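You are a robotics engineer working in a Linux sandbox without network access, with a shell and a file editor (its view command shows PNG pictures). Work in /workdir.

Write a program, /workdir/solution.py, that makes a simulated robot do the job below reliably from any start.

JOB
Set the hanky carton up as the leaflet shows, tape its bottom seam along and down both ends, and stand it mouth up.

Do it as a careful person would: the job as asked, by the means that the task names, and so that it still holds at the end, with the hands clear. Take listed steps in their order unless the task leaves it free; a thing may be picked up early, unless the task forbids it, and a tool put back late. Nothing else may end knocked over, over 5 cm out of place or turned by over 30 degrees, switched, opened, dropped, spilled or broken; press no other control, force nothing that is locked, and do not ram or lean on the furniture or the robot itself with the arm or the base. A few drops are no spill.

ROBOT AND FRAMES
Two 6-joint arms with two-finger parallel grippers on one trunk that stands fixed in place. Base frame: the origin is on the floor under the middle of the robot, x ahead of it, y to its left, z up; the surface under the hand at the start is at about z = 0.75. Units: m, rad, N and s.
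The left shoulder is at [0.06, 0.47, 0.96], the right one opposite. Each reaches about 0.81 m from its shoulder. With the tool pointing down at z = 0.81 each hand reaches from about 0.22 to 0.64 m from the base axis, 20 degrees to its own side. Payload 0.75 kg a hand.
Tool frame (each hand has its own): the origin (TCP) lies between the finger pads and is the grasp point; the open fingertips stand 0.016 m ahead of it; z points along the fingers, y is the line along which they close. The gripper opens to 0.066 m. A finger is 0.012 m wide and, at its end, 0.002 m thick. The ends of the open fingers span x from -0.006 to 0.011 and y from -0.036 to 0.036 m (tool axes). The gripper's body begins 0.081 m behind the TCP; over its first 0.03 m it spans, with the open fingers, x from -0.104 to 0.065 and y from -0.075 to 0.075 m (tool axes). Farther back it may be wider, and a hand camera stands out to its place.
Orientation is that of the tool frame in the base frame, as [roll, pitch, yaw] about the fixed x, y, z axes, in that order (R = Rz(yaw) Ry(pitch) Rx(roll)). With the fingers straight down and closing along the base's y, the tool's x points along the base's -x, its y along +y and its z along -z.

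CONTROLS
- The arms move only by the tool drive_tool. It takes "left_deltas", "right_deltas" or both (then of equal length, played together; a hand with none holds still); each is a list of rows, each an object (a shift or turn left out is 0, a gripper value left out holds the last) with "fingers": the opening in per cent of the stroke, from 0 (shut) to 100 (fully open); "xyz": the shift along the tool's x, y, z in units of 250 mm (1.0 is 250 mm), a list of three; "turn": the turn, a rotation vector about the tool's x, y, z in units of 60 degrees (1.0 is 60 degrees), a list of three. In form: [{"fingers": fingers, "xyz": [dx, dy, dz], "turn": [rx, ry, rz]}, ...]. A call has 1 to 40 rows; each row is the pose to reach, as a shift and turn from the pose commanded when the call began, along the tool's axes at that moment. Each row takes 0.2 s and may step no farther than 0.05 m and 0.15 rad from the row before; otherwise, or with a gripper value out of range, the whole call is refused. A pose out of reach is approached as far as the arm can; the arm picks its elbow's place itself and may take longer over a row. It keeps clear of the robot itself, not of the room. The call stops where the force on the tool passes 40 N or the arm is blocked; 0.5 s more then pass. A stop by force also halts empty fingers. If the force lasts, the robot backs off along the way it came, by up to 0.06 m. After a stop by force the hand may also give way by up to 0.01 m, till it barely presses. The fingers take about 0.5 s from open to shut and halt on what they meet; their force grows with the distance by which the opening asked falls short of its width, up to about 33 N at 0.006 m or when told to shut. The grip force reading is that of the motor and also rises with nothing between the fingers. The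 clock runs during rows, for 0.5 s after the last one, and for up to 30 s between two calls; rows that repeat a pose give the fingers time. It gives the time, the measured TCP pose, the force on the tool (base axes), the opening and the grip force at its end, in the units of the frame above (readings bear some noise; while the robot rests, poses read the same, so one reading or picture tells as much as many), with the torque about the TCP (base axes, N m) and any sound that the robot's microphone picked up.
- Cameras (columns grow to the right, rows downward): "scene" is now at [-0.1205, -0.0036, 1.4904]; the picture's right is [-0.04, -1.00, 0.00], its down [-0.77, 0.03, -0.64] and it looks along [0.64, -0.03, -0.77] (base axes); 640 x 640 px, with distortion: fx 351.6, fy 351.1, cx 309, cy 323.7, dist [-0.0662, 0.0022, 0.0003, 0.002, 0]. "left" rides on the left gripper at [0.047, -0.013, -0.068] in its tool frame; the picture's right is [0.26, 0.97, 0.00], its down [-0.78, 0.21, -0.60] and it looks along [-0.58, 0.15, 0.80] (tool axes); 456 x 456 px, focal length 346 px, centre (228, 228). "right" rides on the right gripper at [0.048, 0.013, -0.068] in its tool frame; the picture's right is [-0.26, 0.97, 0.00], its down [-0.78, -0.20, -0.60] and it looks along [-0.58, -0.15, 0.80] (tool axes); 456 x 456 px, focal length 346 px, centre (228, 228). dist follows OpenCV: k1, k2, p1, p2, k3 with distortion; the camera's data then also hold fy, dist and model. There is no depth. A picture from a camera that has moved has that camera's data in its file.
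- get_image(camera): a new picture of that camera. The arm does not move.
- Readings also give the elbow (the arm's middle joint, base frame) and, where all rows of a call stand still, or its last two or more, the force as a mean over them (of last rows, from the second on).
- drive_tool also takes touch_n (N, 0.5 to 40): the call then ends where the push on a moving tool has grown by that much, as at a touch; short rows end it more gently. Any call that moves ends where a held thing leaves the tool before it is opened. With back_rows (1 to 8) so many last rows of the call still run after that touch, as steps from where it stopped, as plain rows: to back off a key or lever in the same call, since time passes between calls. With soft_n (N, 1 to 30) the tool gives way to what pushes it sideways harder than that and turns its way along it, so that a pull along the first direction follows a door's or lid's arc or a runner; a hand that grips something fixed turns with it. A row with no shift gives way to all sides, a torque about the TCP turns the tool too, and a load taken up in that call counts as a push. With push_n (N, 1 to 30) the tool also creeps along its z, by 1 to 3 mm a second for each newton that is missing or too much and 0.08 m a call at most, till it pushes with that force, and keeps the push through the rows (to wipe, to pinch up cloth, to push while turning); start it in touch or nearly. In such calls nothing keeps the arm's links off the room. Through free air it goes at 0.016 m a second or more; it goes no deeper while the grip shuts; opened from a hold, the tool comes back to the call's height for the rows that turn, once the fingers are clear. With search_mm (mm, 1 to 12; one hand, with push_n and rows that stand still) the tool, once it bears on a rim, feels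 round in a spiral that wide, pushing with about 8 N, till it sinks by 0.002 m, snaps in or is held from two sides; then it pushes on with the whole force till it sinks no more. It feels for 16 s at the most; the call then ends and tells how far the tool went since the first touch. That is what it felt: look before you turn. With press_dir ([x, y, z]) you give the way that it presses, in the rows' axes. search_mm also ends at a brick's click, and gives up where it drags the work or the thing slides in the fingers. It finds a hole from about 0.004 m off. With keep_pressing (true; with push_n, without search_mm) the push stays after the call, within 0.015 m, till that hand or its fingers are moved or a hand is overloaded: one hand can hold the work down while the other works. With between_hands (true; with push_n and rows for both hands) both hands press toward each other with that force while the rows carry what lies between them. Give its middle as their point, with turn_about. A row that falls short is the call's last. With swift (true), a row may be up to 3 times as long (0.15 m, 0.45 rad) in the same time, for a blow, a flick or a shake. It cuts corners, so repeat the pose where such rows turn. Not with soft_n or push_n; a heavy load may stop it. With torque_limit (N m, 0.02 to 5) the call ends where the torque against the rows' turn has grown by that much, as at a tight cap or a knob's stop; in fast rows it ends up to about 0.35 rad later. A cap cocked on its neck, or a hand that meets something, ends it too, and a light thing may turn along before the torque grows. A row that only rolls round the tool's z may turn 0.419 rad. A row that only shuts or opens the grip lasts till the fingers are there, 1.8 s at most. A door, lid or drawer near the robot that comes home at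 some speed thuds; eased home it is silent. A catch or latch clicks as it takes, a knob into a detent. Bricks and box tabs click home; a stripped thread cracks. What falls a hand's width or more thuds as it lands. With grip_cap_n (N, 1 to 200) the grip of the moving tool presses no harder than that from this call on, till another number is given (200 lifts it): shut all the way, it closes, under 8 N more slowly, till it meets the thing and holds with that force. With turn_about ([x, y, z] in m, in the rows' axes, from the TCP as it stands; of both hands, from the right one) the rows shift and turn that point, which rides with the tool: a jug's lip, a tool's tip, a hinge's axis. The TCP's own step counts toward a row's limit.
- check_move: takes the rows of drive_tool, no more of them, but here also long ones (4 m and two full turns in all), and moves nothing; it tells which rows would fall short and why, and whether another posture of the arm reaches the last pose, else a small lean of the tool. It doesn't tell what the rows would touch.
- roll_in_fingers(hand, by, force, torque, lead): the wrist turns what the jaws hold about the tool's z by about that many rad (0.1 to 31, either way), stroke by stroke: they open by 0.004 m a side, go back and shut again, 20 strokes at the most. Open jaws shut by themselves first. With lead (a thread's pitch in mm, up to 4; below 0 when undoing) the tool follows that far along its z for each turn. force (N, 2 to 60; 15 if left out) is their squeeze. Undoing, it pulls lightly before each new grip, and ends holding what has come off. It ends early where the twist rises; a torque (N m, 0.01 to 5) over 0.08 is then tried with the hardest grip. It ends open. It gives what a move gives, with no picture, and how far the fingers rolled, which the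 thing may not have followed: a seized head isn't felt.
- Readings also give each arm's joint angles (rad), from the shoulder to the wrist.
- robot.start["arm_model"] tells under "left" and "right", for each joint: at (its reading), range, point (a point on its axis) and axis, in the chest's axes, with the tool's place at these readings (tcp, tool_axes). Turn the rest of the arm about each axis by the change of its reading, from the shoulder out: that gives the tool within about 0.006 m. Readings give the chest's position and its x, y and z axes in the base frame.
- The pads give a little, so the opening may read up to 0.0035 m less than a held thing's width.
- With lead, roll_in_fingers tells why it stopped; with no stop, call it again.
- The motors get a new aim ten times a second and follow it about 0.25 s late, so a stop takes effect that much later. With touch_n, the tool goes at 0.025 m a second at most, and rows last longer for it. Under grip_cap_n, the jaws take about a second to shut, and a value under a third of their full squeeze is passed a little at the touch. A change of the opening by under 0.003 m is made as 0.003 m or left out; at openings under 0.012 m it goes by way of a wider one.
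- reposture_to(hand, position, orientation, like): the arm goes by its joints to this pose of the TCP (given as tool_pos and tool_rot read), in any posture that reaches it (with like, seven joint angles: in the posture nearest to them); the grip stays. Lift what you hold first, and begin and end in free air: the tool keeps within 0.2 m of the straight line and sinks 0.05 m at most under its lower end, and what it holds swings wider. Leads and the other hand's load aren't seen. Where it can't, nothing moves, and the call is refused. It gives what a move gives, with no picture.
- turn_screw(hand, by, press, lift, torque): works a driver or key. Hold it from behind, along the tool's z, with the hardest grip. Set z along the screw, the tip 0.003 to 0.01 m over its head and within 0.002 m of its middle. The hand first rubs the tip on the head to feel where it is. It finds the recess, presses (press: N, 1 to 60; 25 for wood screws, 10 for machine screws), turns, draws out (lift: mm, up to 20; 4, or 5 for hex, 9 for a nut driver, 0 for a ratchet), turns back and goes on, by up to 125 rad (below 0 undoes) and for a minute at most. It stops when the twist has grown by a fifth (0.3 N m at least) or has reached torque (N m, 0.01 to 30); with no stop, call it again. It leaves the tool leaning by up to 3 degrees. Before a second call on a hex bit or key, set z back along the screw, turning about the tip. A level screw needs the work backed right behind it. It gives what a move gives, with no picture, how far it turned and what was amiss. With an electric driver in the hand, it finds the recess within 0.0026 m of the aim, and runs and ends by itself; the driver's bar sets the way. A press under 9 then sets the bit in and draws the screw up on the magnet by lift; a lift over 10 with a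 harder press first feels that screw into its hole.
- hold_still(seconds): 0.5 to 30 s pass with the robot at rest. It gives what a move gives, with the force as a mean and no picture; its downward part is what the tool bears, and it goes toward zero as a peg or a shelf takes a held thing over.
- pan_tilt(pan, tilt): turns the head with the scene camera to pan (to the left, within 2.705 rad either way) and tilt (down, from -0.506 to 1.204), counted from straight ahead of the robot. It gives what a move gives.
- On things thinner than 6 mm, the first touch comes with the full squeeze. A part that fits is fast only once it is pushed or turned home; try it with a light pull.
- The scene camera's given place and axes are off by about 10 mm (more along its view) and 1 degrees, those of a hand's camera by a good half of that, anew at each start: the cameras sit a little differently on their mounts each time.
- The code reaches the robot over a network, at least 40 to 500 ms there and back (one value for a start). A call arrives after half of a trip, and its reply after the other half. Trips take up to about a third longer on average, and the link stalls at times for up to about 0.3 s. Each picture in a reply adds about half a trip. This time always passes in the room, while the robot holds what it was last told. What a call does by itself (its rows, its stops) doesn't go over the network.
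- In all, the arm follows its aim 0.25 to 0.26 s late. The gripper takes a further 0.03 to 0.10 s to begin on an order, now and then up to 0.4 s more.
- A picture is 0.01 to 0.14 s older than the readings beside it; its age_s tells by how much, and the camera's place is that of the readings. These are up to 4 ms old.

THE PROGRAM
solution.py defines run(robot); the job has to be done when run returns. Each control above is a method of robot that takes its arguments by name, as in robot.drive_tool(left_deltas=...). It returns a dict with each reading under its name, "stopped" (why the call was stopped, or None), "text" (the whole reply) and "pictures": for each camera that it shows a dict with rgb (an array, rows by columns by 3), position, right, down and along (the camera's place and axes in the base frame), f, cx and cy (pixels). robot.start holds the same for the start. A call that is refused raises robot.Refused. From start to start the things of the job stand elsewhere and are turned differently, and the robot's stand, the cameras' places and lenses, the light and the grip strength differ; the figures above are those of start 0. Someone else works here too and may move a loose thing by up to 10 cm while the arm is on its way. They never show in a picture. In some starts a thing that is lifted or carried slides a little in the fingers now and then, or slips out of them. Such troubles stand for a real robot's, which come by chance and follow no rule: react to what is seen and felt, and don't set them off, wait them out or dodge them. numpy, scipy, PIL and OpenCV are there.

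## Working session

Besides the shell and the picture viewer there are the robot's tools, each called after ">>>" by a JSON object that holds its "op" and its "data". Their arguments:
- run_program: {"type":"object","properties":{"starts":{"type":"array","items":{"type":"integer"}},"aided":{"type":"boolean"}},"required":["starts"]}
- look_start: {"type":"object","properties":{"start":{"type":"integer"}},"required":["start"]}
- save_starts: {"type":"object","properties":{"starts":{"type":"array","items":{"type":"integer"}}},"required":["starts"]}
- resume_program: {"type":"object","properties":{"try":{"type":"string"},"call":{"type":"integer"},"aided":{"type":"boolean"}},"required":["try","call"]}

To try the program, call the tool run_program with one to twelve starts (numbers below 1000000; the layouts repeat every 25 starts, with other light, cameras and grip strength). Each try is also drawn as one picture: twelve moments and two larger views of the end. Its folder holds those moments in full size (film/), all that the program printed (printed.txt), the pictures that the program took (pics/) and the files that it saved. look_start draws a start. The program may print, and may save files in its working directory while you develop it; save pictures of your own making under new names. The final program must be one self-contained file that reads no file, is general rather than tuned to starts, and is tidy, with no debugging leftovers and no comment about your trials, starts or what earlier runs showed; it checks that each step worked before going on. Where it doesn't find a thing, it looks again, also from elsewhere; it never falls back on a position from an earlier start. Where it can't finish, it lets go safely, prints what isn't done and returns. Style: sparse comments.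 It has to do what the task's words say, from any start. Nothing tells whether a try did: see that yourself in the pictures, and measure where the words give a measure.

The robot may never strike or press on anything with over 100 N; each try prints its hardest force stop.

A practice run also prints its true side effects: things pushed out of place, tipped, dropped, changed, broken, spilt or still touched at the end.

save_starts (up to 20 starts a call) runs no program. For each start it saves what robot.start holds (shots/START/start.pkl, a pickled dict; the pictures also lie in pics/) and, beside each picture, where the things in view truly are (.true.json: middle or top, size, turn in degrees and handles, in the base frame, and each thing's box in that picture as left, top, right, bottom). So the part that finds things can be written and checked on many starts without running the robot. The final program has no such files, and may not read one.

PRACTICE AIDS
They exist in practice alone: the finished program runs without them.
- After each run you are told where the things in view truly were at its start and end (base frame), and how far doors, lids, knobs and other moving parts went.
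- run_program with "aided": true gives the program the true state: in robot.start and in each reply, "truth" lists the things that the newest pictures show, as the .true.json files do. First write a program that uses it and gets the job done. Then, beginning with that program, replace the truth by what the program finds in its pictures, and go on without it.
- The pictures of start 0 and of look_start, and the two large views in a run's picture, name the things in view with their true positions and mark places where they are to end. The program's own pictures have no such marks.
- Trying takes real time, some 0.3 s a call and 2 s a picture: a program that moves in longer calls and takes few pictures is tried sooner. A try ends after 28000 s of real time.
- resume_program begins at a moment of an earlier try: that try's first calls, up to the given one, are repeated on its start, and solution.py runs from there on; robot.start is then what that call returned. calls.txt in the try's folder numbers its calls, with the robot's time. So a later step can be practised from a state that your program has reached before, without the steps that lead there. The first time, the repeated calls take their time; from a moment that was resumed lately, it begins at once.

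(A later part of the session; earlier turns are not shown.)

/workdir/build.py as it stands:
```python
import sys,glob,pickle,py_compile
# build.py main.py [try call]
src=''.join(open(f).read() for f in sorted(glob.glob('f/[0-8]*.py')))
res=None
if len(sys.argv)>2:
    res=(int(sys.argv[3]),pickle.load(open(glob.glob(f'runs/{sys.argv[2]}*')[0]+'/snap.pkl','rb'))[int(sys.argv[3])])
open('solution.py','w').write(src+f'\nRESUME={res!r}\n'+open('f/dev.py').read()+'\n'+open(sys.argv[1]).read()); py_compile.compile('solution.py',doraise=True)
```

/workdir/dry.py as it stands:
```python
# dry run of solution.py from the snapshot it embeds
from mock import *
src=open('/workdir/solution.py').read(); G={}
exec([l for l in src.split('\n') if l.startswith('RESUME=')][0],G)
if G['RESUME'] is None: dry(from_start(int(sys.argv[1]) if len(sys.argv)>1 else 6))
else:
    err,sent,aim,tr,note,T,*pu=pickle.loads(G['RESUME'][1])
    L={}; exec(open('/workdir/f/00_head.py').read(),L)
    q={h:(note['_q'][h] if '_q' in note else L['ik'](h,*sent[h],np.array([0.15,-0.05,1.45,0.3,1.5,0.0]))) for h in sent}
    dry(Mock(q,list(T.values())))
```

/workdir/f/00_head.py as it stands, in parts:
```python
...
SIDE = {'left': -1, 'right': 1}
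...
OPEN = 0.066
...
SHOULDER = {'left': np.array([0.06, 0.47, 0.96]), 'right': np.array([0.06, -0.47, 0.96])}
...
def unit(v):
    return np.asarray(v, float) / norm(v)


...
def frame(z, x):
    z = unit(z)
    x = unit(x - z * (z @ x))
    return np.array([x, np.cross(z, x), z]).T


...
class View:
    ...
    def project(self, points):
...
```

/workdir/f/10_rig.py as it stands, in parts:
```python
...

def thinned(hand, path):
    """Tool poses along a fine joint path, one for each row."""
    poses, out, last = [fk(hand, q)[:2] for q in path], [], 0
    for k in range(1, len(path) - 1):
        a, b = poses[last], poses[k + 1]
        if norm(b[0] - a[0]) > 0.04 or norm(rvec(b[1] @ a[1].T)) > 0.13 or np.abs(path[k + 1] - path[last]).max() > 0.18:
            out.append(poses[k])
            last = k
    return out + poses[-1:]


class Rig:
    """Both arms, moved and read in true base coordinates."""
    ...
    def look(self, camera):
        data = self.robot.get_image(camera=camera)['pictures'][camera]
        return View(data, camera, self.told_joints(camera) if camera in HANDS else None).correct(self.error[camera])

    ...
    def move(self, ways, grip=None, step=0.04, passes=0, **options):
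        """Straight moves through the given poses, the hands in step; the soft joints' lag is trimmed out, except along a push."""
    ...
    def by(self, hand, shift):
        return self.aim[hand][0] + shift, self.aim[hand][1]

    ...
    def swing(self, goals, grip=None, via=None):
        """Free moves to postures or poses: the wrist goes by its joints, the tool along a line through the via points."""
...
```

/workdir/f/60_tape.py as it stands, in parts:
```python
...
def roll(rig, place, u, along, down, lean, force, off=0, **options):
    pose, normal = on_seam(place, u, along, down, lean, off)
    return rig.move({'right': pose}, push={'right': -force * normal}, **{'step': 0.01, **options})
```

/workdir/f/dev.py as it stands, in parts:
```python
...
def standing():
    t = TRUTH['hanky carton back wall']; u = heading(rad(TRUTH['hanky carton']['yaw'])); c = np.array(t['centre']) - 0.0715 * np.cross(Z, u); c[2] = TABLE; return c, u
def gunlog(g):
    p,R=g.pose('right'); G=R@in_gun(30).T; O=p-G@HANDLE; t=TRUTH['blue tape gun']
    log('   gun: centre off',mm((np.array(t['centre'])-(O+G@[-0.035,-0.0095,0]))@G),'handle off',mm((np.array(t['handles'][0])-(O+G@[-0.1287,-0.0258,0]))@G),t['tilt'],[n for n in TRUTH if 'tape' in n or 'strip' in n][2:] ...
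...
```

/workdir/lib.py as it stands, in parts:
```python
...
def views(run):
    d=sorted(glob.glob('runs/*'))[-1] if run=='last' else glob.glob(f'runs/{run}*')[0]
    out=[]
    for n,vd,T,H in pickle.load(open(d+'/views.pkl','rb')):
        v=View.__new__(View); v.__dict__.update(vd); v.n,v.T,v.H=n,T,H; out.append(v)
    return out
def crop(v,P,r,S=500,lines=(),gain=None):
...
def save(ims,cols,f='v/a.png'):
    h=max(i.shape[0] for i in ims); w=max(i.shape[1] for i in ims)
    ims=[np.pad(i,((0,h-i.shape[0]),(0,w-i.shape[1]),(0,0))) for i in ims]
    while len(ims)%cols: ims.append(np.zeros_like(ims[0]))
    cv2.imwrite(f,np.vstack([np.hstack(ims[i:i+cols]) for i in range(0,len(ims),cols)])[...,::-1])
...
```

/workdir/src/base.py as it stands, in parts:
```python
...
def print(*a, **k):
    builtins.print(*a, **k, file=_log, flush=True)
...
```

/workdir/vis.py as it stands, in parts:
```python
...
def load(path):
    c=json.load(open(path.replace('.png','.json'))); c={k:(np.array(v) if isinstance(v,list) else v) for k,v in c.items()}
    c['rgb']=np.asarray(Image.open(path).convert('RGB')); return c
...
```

View /workdir/v/a.png

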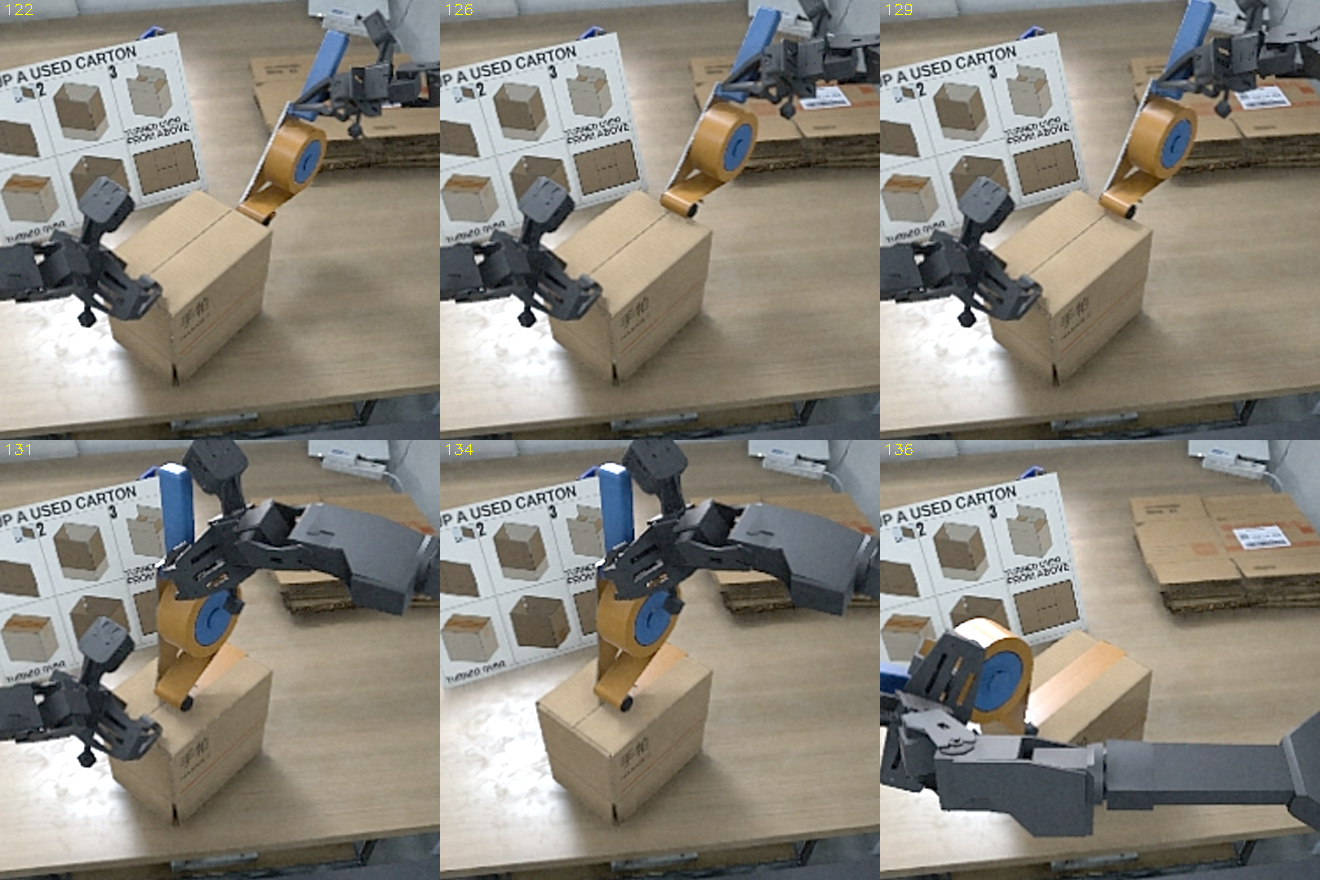

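```bash
cd /workdir; python3 - <<'E'
s=open('f/10_rig.py').read()
s=s.replace("def thinned(","""def camera_at(hand, eye, target):
    \"\"\"The tool pose that puts a hand's camera at eye, looking at target, with the fingers above it.\"\"\"
    s = SIDE[hand]
    lens = frame([-0.58, -0.15 * s, 0.8], X)
    R = frame(np.subtract(target, eye), -Z + 0.3 * unit(SHOULDER[hand] - eye)) @ lens.T
    return eye - R @ [0.047, 0.013 * s, -0.068], R


def thinned(""")
open('f/10_rig.py','w').write(s)
E
cat > m/a.py <<'E'
def main(robot):
    g=Rig(robot); c,u=standing()
    W=np.r_[(c-0.105*u)[:2],0.89]
    g.swing({'left':camera_at('left',np.array([0.43,0.23,0.93]),W)},OPEN); g.look('left')
    roll(g,c,u,1,-1,48,3); g.look('left')
    roll(g,c,u,1,0,50,1.5); g.look('left')
    roll(g,c,u,1,0.055,50,1.5); g.look('left'); gunlog(g)
    for lean in (40,30,20,10):
        roll(g,c,u,1,0.055,lean,1.5); g.look('left')
    roll(g,c,u,1,0.055,10,0,0.04); g.look('left')
E
python3 build.py m/a.py 032 136 && V=1 python3 dry.py | tail | cut -c1-150
```

```text
call 1 left p=[0.408 0.154 0.93 ] q=[ 0.39  0.62  1.39  0.92  1.57 -1.6 ] margin=105 [] 
call 2 right p=[0.294 0.13  1.095] q=[ 1.47  0.73  0.79 -1.2   1.2   0.47] margin=27 [] 
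call 3 right p=[0.281 0.138 1.087] q=[ 1.5   0.76  0.77 -1.22  1.21  0.49] margin=25 [] 
call 4 right p=[0.285 0.136 1.026] q=[ 1.49  0.77  0.95 -1.29  1.15  0.65] margin=31 [] 
call 5 right p=[0.303 0.113 1.06 ] q=[ 1.43  0.61  1.09 -1.2   1.04  0.76] margin=48 [] 
call 6 right p=[0.322 0.09  1.069] q=[ 1.37  0.49  1.23 -1.13  0.92  0.85] margin=67 [] 
call 7 right p=[0.342 0.066 1.078] q=[ 1.29  0.38  1.35 -1.04  0.77  0.92] margin=86 [] 
call 8 right p=[0.363 0.042 1.081] q=[ 1.19  0.29  1.46 -0.94  0.61  0.96] margin=105 [] 
call 9 right p=[0.332 0.08  1.072] q=[ 1.28  0.39  1.34 -0.95  0.7   1.01] margin=96 [] 
```

>>> {"op": "resume_program", "data": {"try": "032_start6", "call": 136, "aided": true}}

```text
start 6: the program ran to its end; ended at 228 s after 18 calls; force stops 0; side effects: tape gun is still touched; picture: runs/033_start6/film.png
truly, at the start (base frame, m): hanky carton middle [0.466, 0.077, 0.751], turned -97.0 degrees; hanky carton left bottom flap middle [0.384, 0.123, 0.757], turned to 0.0 degrees (shut 90.0, open 0.0); hanky carton back bottom flap middle [0.359, -0.05, 0.76], turned to 0.0 degrees (shut 90.0, open 0.0); hanky carton front bottom flap middle [0.377, 0.089, 0.751], turned to 0.0 degrees (shut 90.0, open 0.0); hanky carton left wall middle [0.471, 0.112, 0.757], turned to 2.0 degrees (shut 90.0, open 0.0); hanky carton back wall middle [0.449, -0.062, 0.76], turned to 178.0 degrees (shut 90.0, open 0.0); hanky carton left top flap middle [0.557, 0.101, 0.757], turned to 0.0 degrees (shut 90.0, open 0.0); hanky carton back top flap middle [0.538, -0.073, 0.76], turned to 0.0 degrees (shut 90.0, open 0.0); blue tape gun middle [0.466, -0.352, 0.779], turned 8.0 degrees; marker pen middle [0.605, 0.375,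 0.759], turned 7.0 degrees; new tape roll middle [0.605, 0.465, 0.774], turned -90.0 degrees
truly, at the end (base frame, m): hanky carton middle [0.394, -0.11, 0.875], turned -50.0 degrees; blue tape gun middle [0.338, 0.057, 1.037], turned -60.0 degrees; hanky carton left wall middle [0.38, 0.018, 0.875], turned to 90.6 degrees (shut 90.0, open 0.0); hanky carton left bottom flap middle [0.403, -0.009, 0.927], turned to 90.0 degrees (shut 90.0, open 0.0); hanky carton left top flap middle [0.38, 0.018, 0.788], turned to -0.0 degrees (shut 90.0, open 0.0); hanky carton back wall middle [0.503, -0.017, 0.875], turned to 89.4 degrees (shut 90.0, open 0.0); hanky carton back bottom flap middle [0.476, -0.04, 0.93], turned to 90.3 degrees (shut 90.0, open 0.0); hanky carton back top flap middle [0.502, -0.017, 0.785], turned to 1.2 degrees (shut 90.0, open 0.0); hanky carton front bottom flap middle [0.422, -0.088, 0.93], turned to 90.3 degrees (shut 90.0, open 0.0); hanky carton front top flap middle [0.394, -0.11, 0.785], turned to 0.2 degrees (shut 90.0, open 0.0); marker pen middle [0.605, 0.375, 0.759], turned 7.0 degrees; new tape roll middle [0.605, 0.465, 0.774], turned -90.0 degrees; carton leaflet middle [0.796, 0.104, 0.883], turned -73.0 degrees
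truly, parts that move: hanky carton left bottom flap turns from 90 (shut) to 0 (open) degrees: 0 at the start, 0 to 90.5 on the way, 90 at the end; hanky carton back bottom flap turns from 90 (shut) to 0 (open) degrees: 0 at the start, 0 to 90.4 on the way, 90.3 at the end; hanky carton front bottom flap turns from 90 (shut) to 0 (open) degrees: 0 at the start, -1.4 to 90.4 on the way, 90.3 at the end; hanky carton left wall turns from 90 (shut) to 0 (open) degrees: 2 at the start, 2 to 90.8 on the way, 90.6 at the end; hanky carton back wall turns from 90 (shut) to 0 (open) degrees: 178 at the start, 89.2 to 178 on the way, 89.4 at the end; hanky carton left top flap turns from 90 (shut) to 0 (open) degrees: 0 at the start, 0 to 0 on the way, -0 at the end; hanky carton back top flap turns from 90 (shut) to 0 (open) degrees: 0 at the start, -2.3 to 7.9 on the way, 1.2 at the end; hanky carton right bottom flap turns from 90 (shut) to 0 (open) degrees: 88 at the start, 87.9 to 90.6 on the way, 90 at the end
```

```bash
cd /workdir; ./L | cut -c1-170 ; python3 - <<'E'
from lib import *
vs=views('last')
save([np.rot90(crop(v,[0.365,0.035,0.91],130,440),-1) for v in vs],5)
E
```

```text
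/workdir/runs/033_start6
137 213s sw l[403 153 913] e[-1 0 1] F[-4 1 0] w66 W=91 bB=90 fB=90 lB=90 rB=91 [382 -96 876] -49/90
139 215s m r[294 127 1085] e[6 -4 -4] F[-1 -7 -5] W=91 bB=90 fB=90 lB=90 rB=90 [382 -96 875] -49/90
141 216s m r[286 135 1082] e[4 -2 5] F[-0 -8 -5] W=91 bB=90 fB=90 lB=90 rB=90 [382 -96 875] -49/90
143 218s m r[286 135 1026] e[4 -3 4] F[0 0 -2] W=91 bB=90 fB=90 lB=90 rB=90 [382 -96 875] -49/90
   gun: centre off [-4 -0 3] handle off [-4 -1 -0] 89 []
  !! 145 drive_tool heard: snap | stopped in row 4 (right hand): the arm was blocked; the commanded pose is now the measured one
145 220s m r[303 118 970] e[0 0 0] F[-0 -6 -4] W=91 bB=90 fB=90 lB=90 rB=90 [394 -110 875] -50/90
147 223s m r[323 94 1063] e[4 -0 9] F[0 7 -4] W=91 bB=90 fB=90 lB=90 rB=90 [394 -110 875] -50/90
149 224s m r[343 70 1069] e[4 -1 7] F[1 6 -4] W=91 bB=90 fB=90 lB=90 rB=90 [394 -110 875] -50/90
151 226s m r[362 46 1073] e[1 -1 9] F[2 6 -4] W=91 bB=90 fB=90 lB=90 rB=90 [394 -110 875] -50/90
153 228s m r[330 77 1074] e[-5 1 10] F[-2 -4 -5] W=91 bB=90 fB=90 lB=90 rB=90 [394 -110 875] -50/90
```

View /workdir/v/a.png

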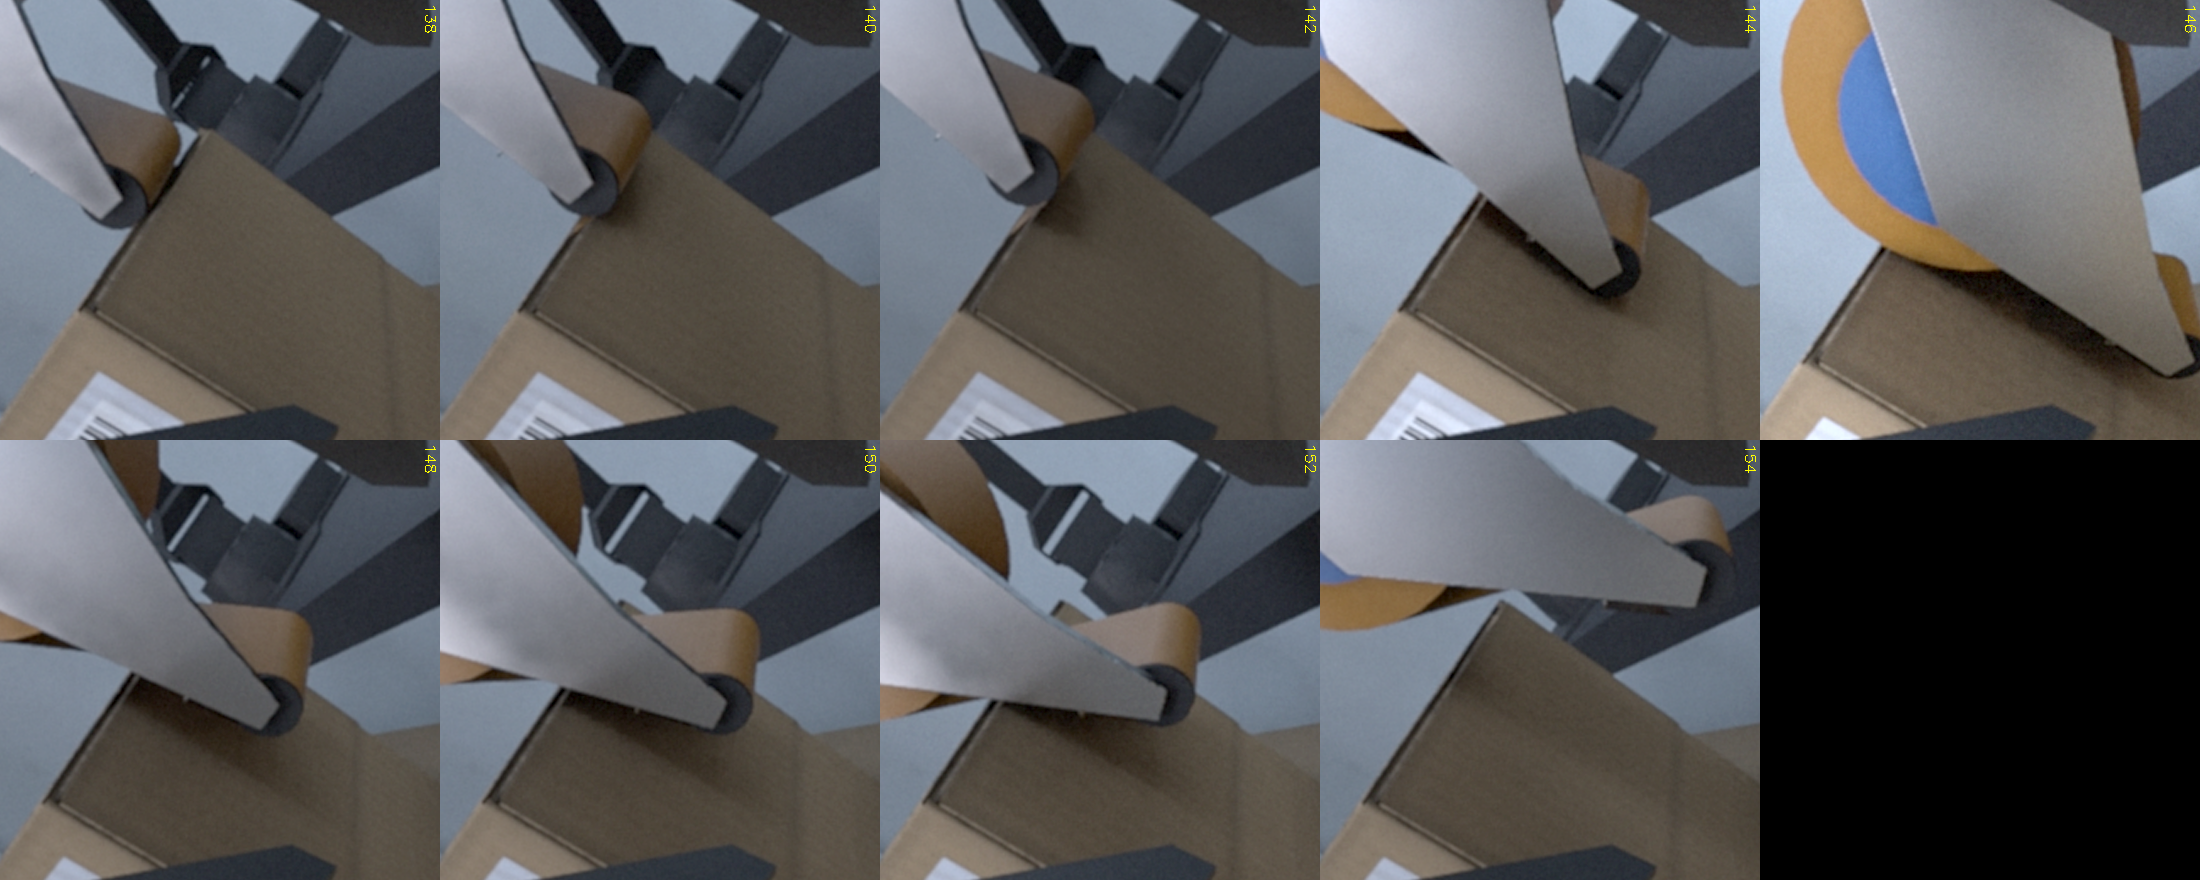

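```bash
cd /workdir; python3 - <<'E'
from lib import *
rec=pickle.load(open('runs/033_start6/rec.pkl','rb'))
for n,r,s,h in rec:
    if 140<n<148: print(n,r['time_s'],r['right_tool_pos'],s['right'][0],r['right_joint angles'],r['right_force'],r['right_wrist_torque'])
E
cat > m/a.py <<'E'
def main(robot):
    g=Rig(robot); c,u=standing(); v=np.cross(Z,u)
    W=np.r_[(c-0.105*u)[:2],0.89]
    g.move({'right':[g.by('right',0.1*Z),g.by('right',0.1*Z-0.3*Y+0.05*X)]}); g.look('scene'); g.look('left')
    g.swing({'left':camera_at('left',W-0.2*u+0.05*v+0.1*Z,W)},OPEN); g.look('left')
    g.swing({'left':camera_at('left',W-0.13*u+0.2*Z,W+0.06*u+0.04*Z)},OPEN); g.look('left')
E
python3 build.py m/a.py 033 154 && V=1 python3 dry.py | tail | cut -c1-150
```

```text
141 215.8 [0.2824, 0.1389, 1.0797] [0.284 0.137 1.089] [1.494, 0.764, 0.0, 0.78, -1.215, 1.203, 0.524] [-0.5, -7.5, -4.9] [0.26, 0.23, 0.07]
143 217.9 [0.2821, 0.138, 1.0224] [0.284 0.138 1.026] [1.494, 0.785, 0.0, 0.929, -1.269, 1.155, 0.684] [0.0, 0.1, -2.3] [0.21, 0.2, -0.12]
145 219.8 [0.2984, 0.1209, 0.9667] [0.298 0.121 0.967] [1.443, 0.759, 0.0, 1.089, -1.199, 1.051, 0.808] [-0.4, -5.5, -3.5] [0.23, 0.12, 0.08]
147 222.6 [0.3189, 0.0978, 1.0601] [0.322 0.092 1.075] [1.375, 0.524, 0.0, 1.199, -1.129, 0.922, 0.862] [0.4, 7.0, -4.3] [0.14, 0.09, -0.06]
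call 1 right p=[ 0.378 -0.222  1.187] q=[ 0.69 -0.45  1.95 -0.1   0.53 -0.05] margin=48 [] 
call 2 left p=[0.322 0.139 0.964] q=[ 0.69  0.04  1.98  0.66  0.83 -0.75] margin=122 [] 
call 3 left p=[0.334 0.073 1.036] q=[ 0.87  0.27  1.32  0.25  1.34 -0.05] margin=93 [] 
```

>>> {"op": "resume_program", "data": {"try": "033_start6", "call": 154, "aided": true}}

```text
start 6: the program ran to its end; ended at 235 s after 7 calls; force stops 0; side effects: tape gun is still touched; picture: runs/034_start6/film.png
truly, at the start (base frame, m): hanky carton middle [0.466, 0.077, 0.751], turned -97.0 degrees; hanky carton left bottom flap middle [0.384, 0.123, 0.757], turned to 0.0 degrees (shut 90.0, open 0.0); hanky carton back bottom flap middle [0.359, -0.05, 0.76], turned to 0.0 degrees (shut 90.0, open 0.0); hanky carton front bottom flap middle [0.377, 0.089, 0.751], turned to 0.0 degrees (shut 90.0, open 0.0); hanky carton left wall middle [0.471, 0.112, 0.757], turned to 2.0 degrees (shut 90.0, open 0.0); hanky carton back wall middle [0.449, -0.062, 0.76], turned to 178.0 degrees (shut 90.0, open 0.0); hanky carton left top flap middle [0.557, 0.101, 0.757], turned to 0.0 degrees (shut 90.0, open 0.0); hanky carton back top flap middle [0.538, -0.073, 0.76], turned to 0.0 degrees (shut 90.0, open 0.0); blue tape gun middle [0.466, -0.352, 0.779], turned 8.0 degrees; marker pen middle [0.605, 0.375, 0.759], turned 7.0 degrees; new tape roll middle [0.605, 0.465, 0.774], turned -90.0 degrees
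truly, at the end (base frame, m): hanky carton middle [0.397, -0.113, 0.875], turned -50.0 degrees; blue tape gun middle [0.396, -0.243, 1.132], turned -17.0 degrees; hanky carton left bottom flap middle [0.406, -0.012, 0.927], turned to 90.0 degrees (shut 90.0, open 0.0); hanky carton left wall middle [0.383, 0.015, 0.875], turned to 90.6 degrees (shut 90.0, open 0.0); hanky carton back bottom flap middle [0.478, -0.042, 0.93], turned to 90.3 degrees (shut 90.0, open 0.0); hanky carton front bottom flap middle [0.424, -0.09, 0.93], turned to 90.3 degrees (shut 90.0, open 0.0); hanky carton back wall middle [0.505, -0.019, 0.875], turned to 89.4 degrees (shut 90.0, open 0.0); hanky carton left top flap middle [0.383, 0.015, 0.788], turned to -0.0 degrees (shut 90.0, open 0.0); hanky carton front top flap middle [0.397, -0.113, 0.785], turned to 0.2 degrees (shut 90.0, open 0.0); hanky carton back top flap middle [0.505, -0.02, 0.785], turned to 1.2 degrees (shut 90.0, open 0.0)
truly, parts that move: hanky carton left bottom flap turns from 90 (shut) to 0 (open) degrees: 0 at the start, 0 to 90 on the way, 90 at the end; hanky carton back bottom flap turns from 90 (shut) to 0 (open) degrees: 0 at the start, 0 to 90.4 on the way, 90.3 at the end; hanky carton front bottom flap turns from 90 (shut) to 0 (open) degrees: 0 at the start, 0 to 90.3 on the way, 90.3 at the end; hanky carton left wall turns from 90 (shut) to 0 (open) degrees: 2 at the start, 2 to 90.6 on the way, 90.6 at the end; hanky carton back wall turns from 90 (shut) to 0 (open) degrees: 178 at the start, 89.4 to 178 on the way, 89.4 at the end; hanky carton left top flap turns from 90 (shut) to 0 (open) degrees: 0 at the start, 0 to 0 on the way, -0 at the end; hanky carton back top flap turns from 90 (shut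) to 0 (open) degrees: 0 at the start, 0 to 1.2 on the way, 1.2 at the end; hanky carton front top flap turns from 90 (shut) to 0 (open) degrees: 0.2 at the start, 0.2 to 0.2 on the way, 0.2 at the end
```

```bash
cd /workdir; ./L | cut -c1-170 ; python3 - <<'E'
from lib import *
vs=views('last')
save([crop(vs[0],[0.44,-0.06,0.9],70,460)]+[crop(v,[0.385,0.015,0.91],150,460)[::-1,::-1] for v in vs[1:]],4)
E
```

```text
/workdir/runs/034_start6
155 231s m r[383 -225 1181] e[-1 -1 17] F[3 3 -3] W=91 bB=90 fB=90 lB=90 rB=90 [397 -113 875] -50/90
158 233s sw l[325 135 957] e[-1 1 5] F[4 -2 0] w66 W=91 bB=90 fB=90 lB=90 rB=90 [397 -113 875] -50/90
160 235s sw l[336 68 1036] e[-3 0 1] F[-3 4 -2] w66 W=91 bB=90 fB=90 lB=90 rB=90 [397 -113 875] -50/90
```

View /workdir/v/a.png

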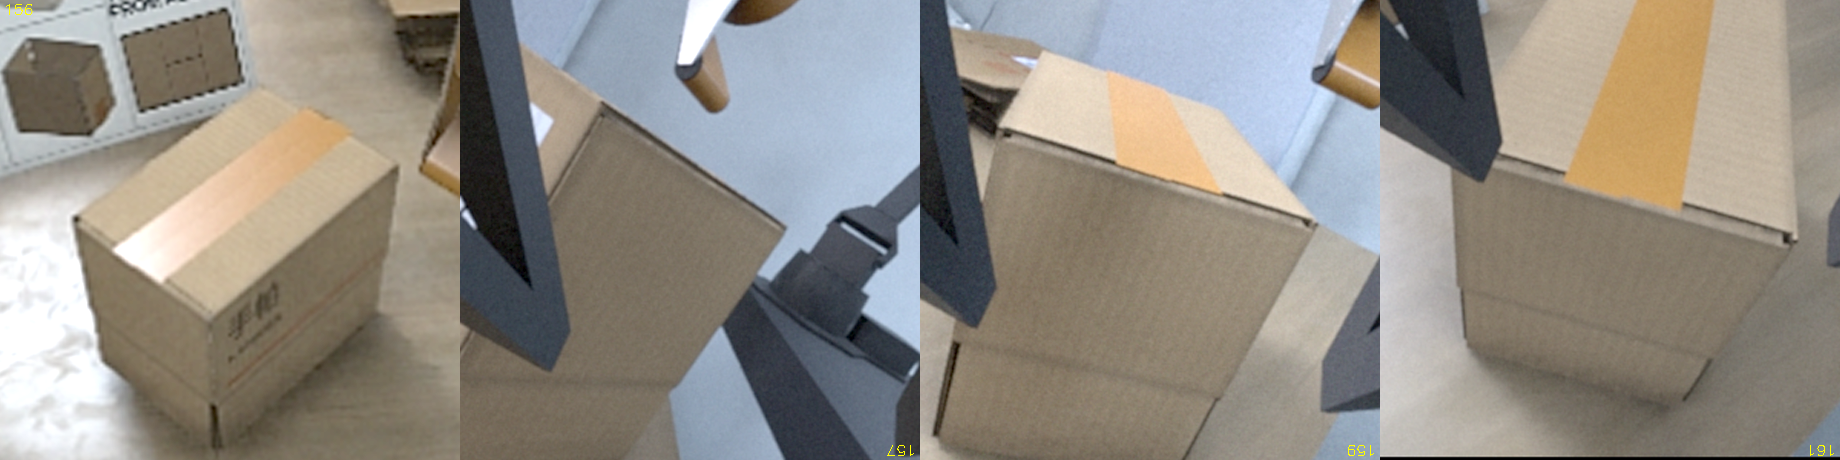

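```bash
cd /workdir; cat > m/a.py <<'E'
def main(robot):
    g=Rig(robot); c,u=standing()
    W=np.r_[(c-0.105*u)[:2],0.89]
    g.swing({'left':camera_at('left',np.array([0.46,0.28,0.90]),W)},OPEN); g.look('left')
    roll(g,c,u,1,-1,52,3,-0.002); g.look('left')
    roll(g,c,u,1,0,54,1.5,-0.004); g.look('left')
    for d in (0.015,0.035,0.055):
        roll(g,c,u,1,d,55,1.5,-0.006); g.look('left')
    gunlog(g)
    for lean in (48,42,36,30):
        roll(g,c,u,1,0.055,lean,1.5,-0.006,step=0.004); g.look('left')
    roll(g,c,u,1,0.055,30,0,0.04); g.look('left')
E
python3 build.py m/a.py 032 136 && V=1 python3 dry.py | tail | cut -c1-150
```

```text
call 2 right p=[0.288 0.136 1.085] q=[ 1.49  0.78  0.76 -1.24  1.23  0.44] margin=24 [] 
call 3 right p=[0.277 0.143 1.078] q=[ 1.51  0.8   0.75 -1.26  1.23  0.46] margin=23 [] 
call 4 right p=[0.278 0.142 1.051] q=[ 1.51  0.8   0.82 -1.28  1.21  0.51] margin=27 [] 
call 5 right p=[0.279 0.141 1.032] q=[ 1.51  0.81  0.88 -1.3   1.2   0.57] margin=31 [] 
call 6 right p=[0.28  0.139 1.012] q=[ 1.5   0.82  0.92 -1.32  1.18  0.63] margin=37 [] 
call 7 right p=[0.293 0.124 1.044] q=[ 1.47  0.7   1.01 -1.26  1.12  0.7 ] margin=42 [] 
call 8 right p=[0.303 0.112 1.047] q=[ 1.44  0.62  1.11 -1.22  1.05  0.76] margin=55 [] 
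call 9 right p=[0.314 0.099 1.056] q=[ 1.4   0.55  1.19 -1.18  0.98  0.81] margin=66 [] 
call 10 right p=[0.326 0.085 1.063] q=[ 1.36  0.48  1.26 -1.13  0.9   0.86] margin=76 [] 
call 11 right p=[0.289 0.127 1.059] q=[ 1.44  0.62  1.04 -1.1   1.    0.81] margin=53 [] 
```

>>> {"op": "resume_program", "data": {"try": "032_start6", "call": 136, "aided": true}}

```text
start 6: the program ran to its end; ended at 230 s after 22 calls; force stops 0; side effects: tape gun is still touched; picture: runs/035_start6/film.png
truly, at the start (base frame, m): hanky carton middle [0.466, 0.077, 0.751], turned -97.0 degrees; hanky carton left bottom flap middle [0.384, 0.123, 0.757], turned to 0.0 degrees (shut 90.0, open 0.0); hanky carton back bottom flap middle [0.359, -0.05, 0.76], turned to 0.0 degrees (shut 90.0, open 0.0); hanky carton front bottom flap middle [0.377, 0.089, 0.751], turned to 0.0 degrees (shut 90.0, open 0.0); hanky carton left wall middle [0.471, 0.112, 0.757], turned to 2.0 degrees (shut 90.0, open 0.0); hanky carton back wall middle [0.449, -0.062, 0.76], turned to 178.0 degrees (shut 90.0, open 0.0); hanky carton left top flap middle [0.557, 0.101, 0.757], turned to 0.0 degrees (shut 90.0, open 0.0); hanky carton back top flap middle [0.538, -0.073, 0.76], turned to 0.0 degrees (shut 90.0, open 0.0); blue tape gun middle [0.466, -0.352, 0.779], turned 8.0 degrees; marker pen middle [0.605, 0.375, 0.759], turned 7.0 degrees; new tape roll middle [0.605, 0.465, 0.774], turned -90.0 degrees
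truly, at the end (base frame, m): hanky carton middle [0.389, -0.104, 0.875], turned -50.0 degrees; blue tape gun middle [0.304, 0.094, 1.031], turned -53.0 degrees; hanky carton left wall middle [0.374, 0.024, 0.875], turned to 90.6 degrees (shut 90.0, open 0.0); hanky carton left bottom flap middle [0.397, -0.002, 0.927], turned to 90.0 degrees (shut 90.0, open 0.0); hanky carton left top flap middle [0.374, 0.024, 0.788], turned to -0.0 degrees (shut 90.0, open 0.0); hanky carton back wall middle [0.497, -0.01, 0.875], turned to 89.4 degrees (shut 90.0, open 0.0); hanky carton back bottom flap middle [0.47, -0.033, 0.93], turned to 90.3 degrees (shut 90.0, open 0.0); hanky carton back top flap middle [0.496, -0.01, 0.785], turned to 1.1 degrees (shut 90.0, open 0.0); hanky carton front bottom flap middle [0.416, -0.081, 0.93], turned to 90.3 degrees (shut 90.0, open 0.0); marker pen middle [0.605, 0.375, 0.759], turned 7.0 degrees; hanky carton front top flap middle [0.389, -0.104, 0.785], turned to 0.2 degrees (shut 90.0, open 0.0); new tape roll middle [0.605, 0.465, 0.774], turned -90.0 degrees; carton leaflet middle [0.796, 0.104, 0.883], turned -73.0 degrees
truly, parts that move: hanky carton left bottom flap turns from 90 (shut) to 0 (open) degrees: 0 at the start, 0 to 90 on the way, 90 at the end; hanky carton back bottom flap turns from 90 (shut) to 0 (open) degrees: 0 at the start, 0 to 90.4 on the way, 90.3 at the end; hanky carton front bottom flap turns from 90 (shut) to 0 (open) degrees: 0 at the start, 0 to 90.3 on the way, 90.3 at the end; hanky carton left wall turns from 90 (shut) to 0 (open) degrees: 2 at the start, 2 to 90.6 on the way, 90.6 at the end; hanky carton back wall turns from 90 (shut) to 0 (open) degrees: 178 at the start, 89.4 to 178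 on the way, 89.4 at the end; hanky carton left top flap turns from 90 (shut) to 0 (open) degrees: 0 at the start, 0 to 0 on the way, -0 at the end; hanky carton back top flap turns from 90 (shut) to 0 (open) degrees: 0 at the start, 0 to 1.2 on the way, 1.1 at the end; hanky carton front top flap turns from 90 (shut) to 0 (open) degrees: 0.2 at the start, 0.2 to 0.2 on the way, 0.2 at the end
```

```bash
cd /workdir; ./L | sed 's/W=.*rB=9[01]//' | cut -c1-170 ; python3 - <<'E'
from lib import *
vs=views('last')
def upright(v,P,r,S):
    d=v.project(np.array(P)+0.01*Z)-v.project(np.array(P)); im=crop(v,P,r*1.45,int(S*1.45)); n=im.shape[0]
    M=cv2.getRotationMatrix2D((n/2,n/2),np.degrees(np.arctan2(d[0],-d[1])),1); M[:,2]-=(n-S)/2
    im=cv2.warpAffine(im,M,(S,S)); cv2.putText(im,str(v.n),(3,14),0,0.5,(255,255,0),1); return im
import inspect
open('lib.py','a').write('''def upright(v,P,r,S):
    d=v.project(np.array(P)+0.01*Z)-v.project(np.array(P)); im=crop(v,P,r*1.45,int(S*1.45)); n=im.shape[0]
    M=cv2.getRotationMatrix2D((n/2,n/2),np.degrees(np.arctan2(d[0],-d[1])),1); M[:,2]-=(n-S)/2
    im=cv2.warpAffine(im,M,(S,S)); cv2.putText(im,str(v.n),(3,14),0,0.5,(255,255,0),1); return im
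''')
save([upright(v,[0.362,0.035,0.91],75,340) for v in vs[1:]],5)
E
```

```text
/workdir/runs/035_start6
137 213s sw l[430 202 896] e[0 -0 1] F[-5 1 0] w66  [382 -96 876] -49/90
139 215s m r[288 135 1076] e[6 -3 -4] F[-1 -7 -4]  [383 -97 875] -49/90
141 216s m r[283 139 1074] e[4 -3 6] F[-0 -7 -5]  [383 -97 875] -49/90
143 217s m r[281 140 1053] e[3 -2 2] F[0 -0 -3]  [385 -100 875] -49/90
145 219s m r[281 139 1033] e[3 -3 2] F[-0 1 -3]  [385 -100 875] -49/90
147 220s m r[281 139 1014] e[3 -3 2] F[1 -0 -1]  [385 -100 875] -49/90
   gun: centre off [-4 -1 3] handle off [-4 -1 -1] 89 []
149 222s m r[293 128 1021] e[4 -1 -5] F[0 9 -5]  [385 -100 875] -49/90
151 224s m r[302 114 1036] e[2 -3 -1] F[1 8 -6]  [386 -101 875] -49/90
153 226s m r[314 101 1047] e[3 -3 0] F[0 8 -4]  [387 -102 875] -49/90
155 228s m r[326 88 1055] e[3 -2 1] F[1 8 -4]  [389 -104 875] -50/90
157 230s m r[290 125 1059] e[-2 -0 5] F[-1 -5 -5]  [389 -104 875] -50/90
```

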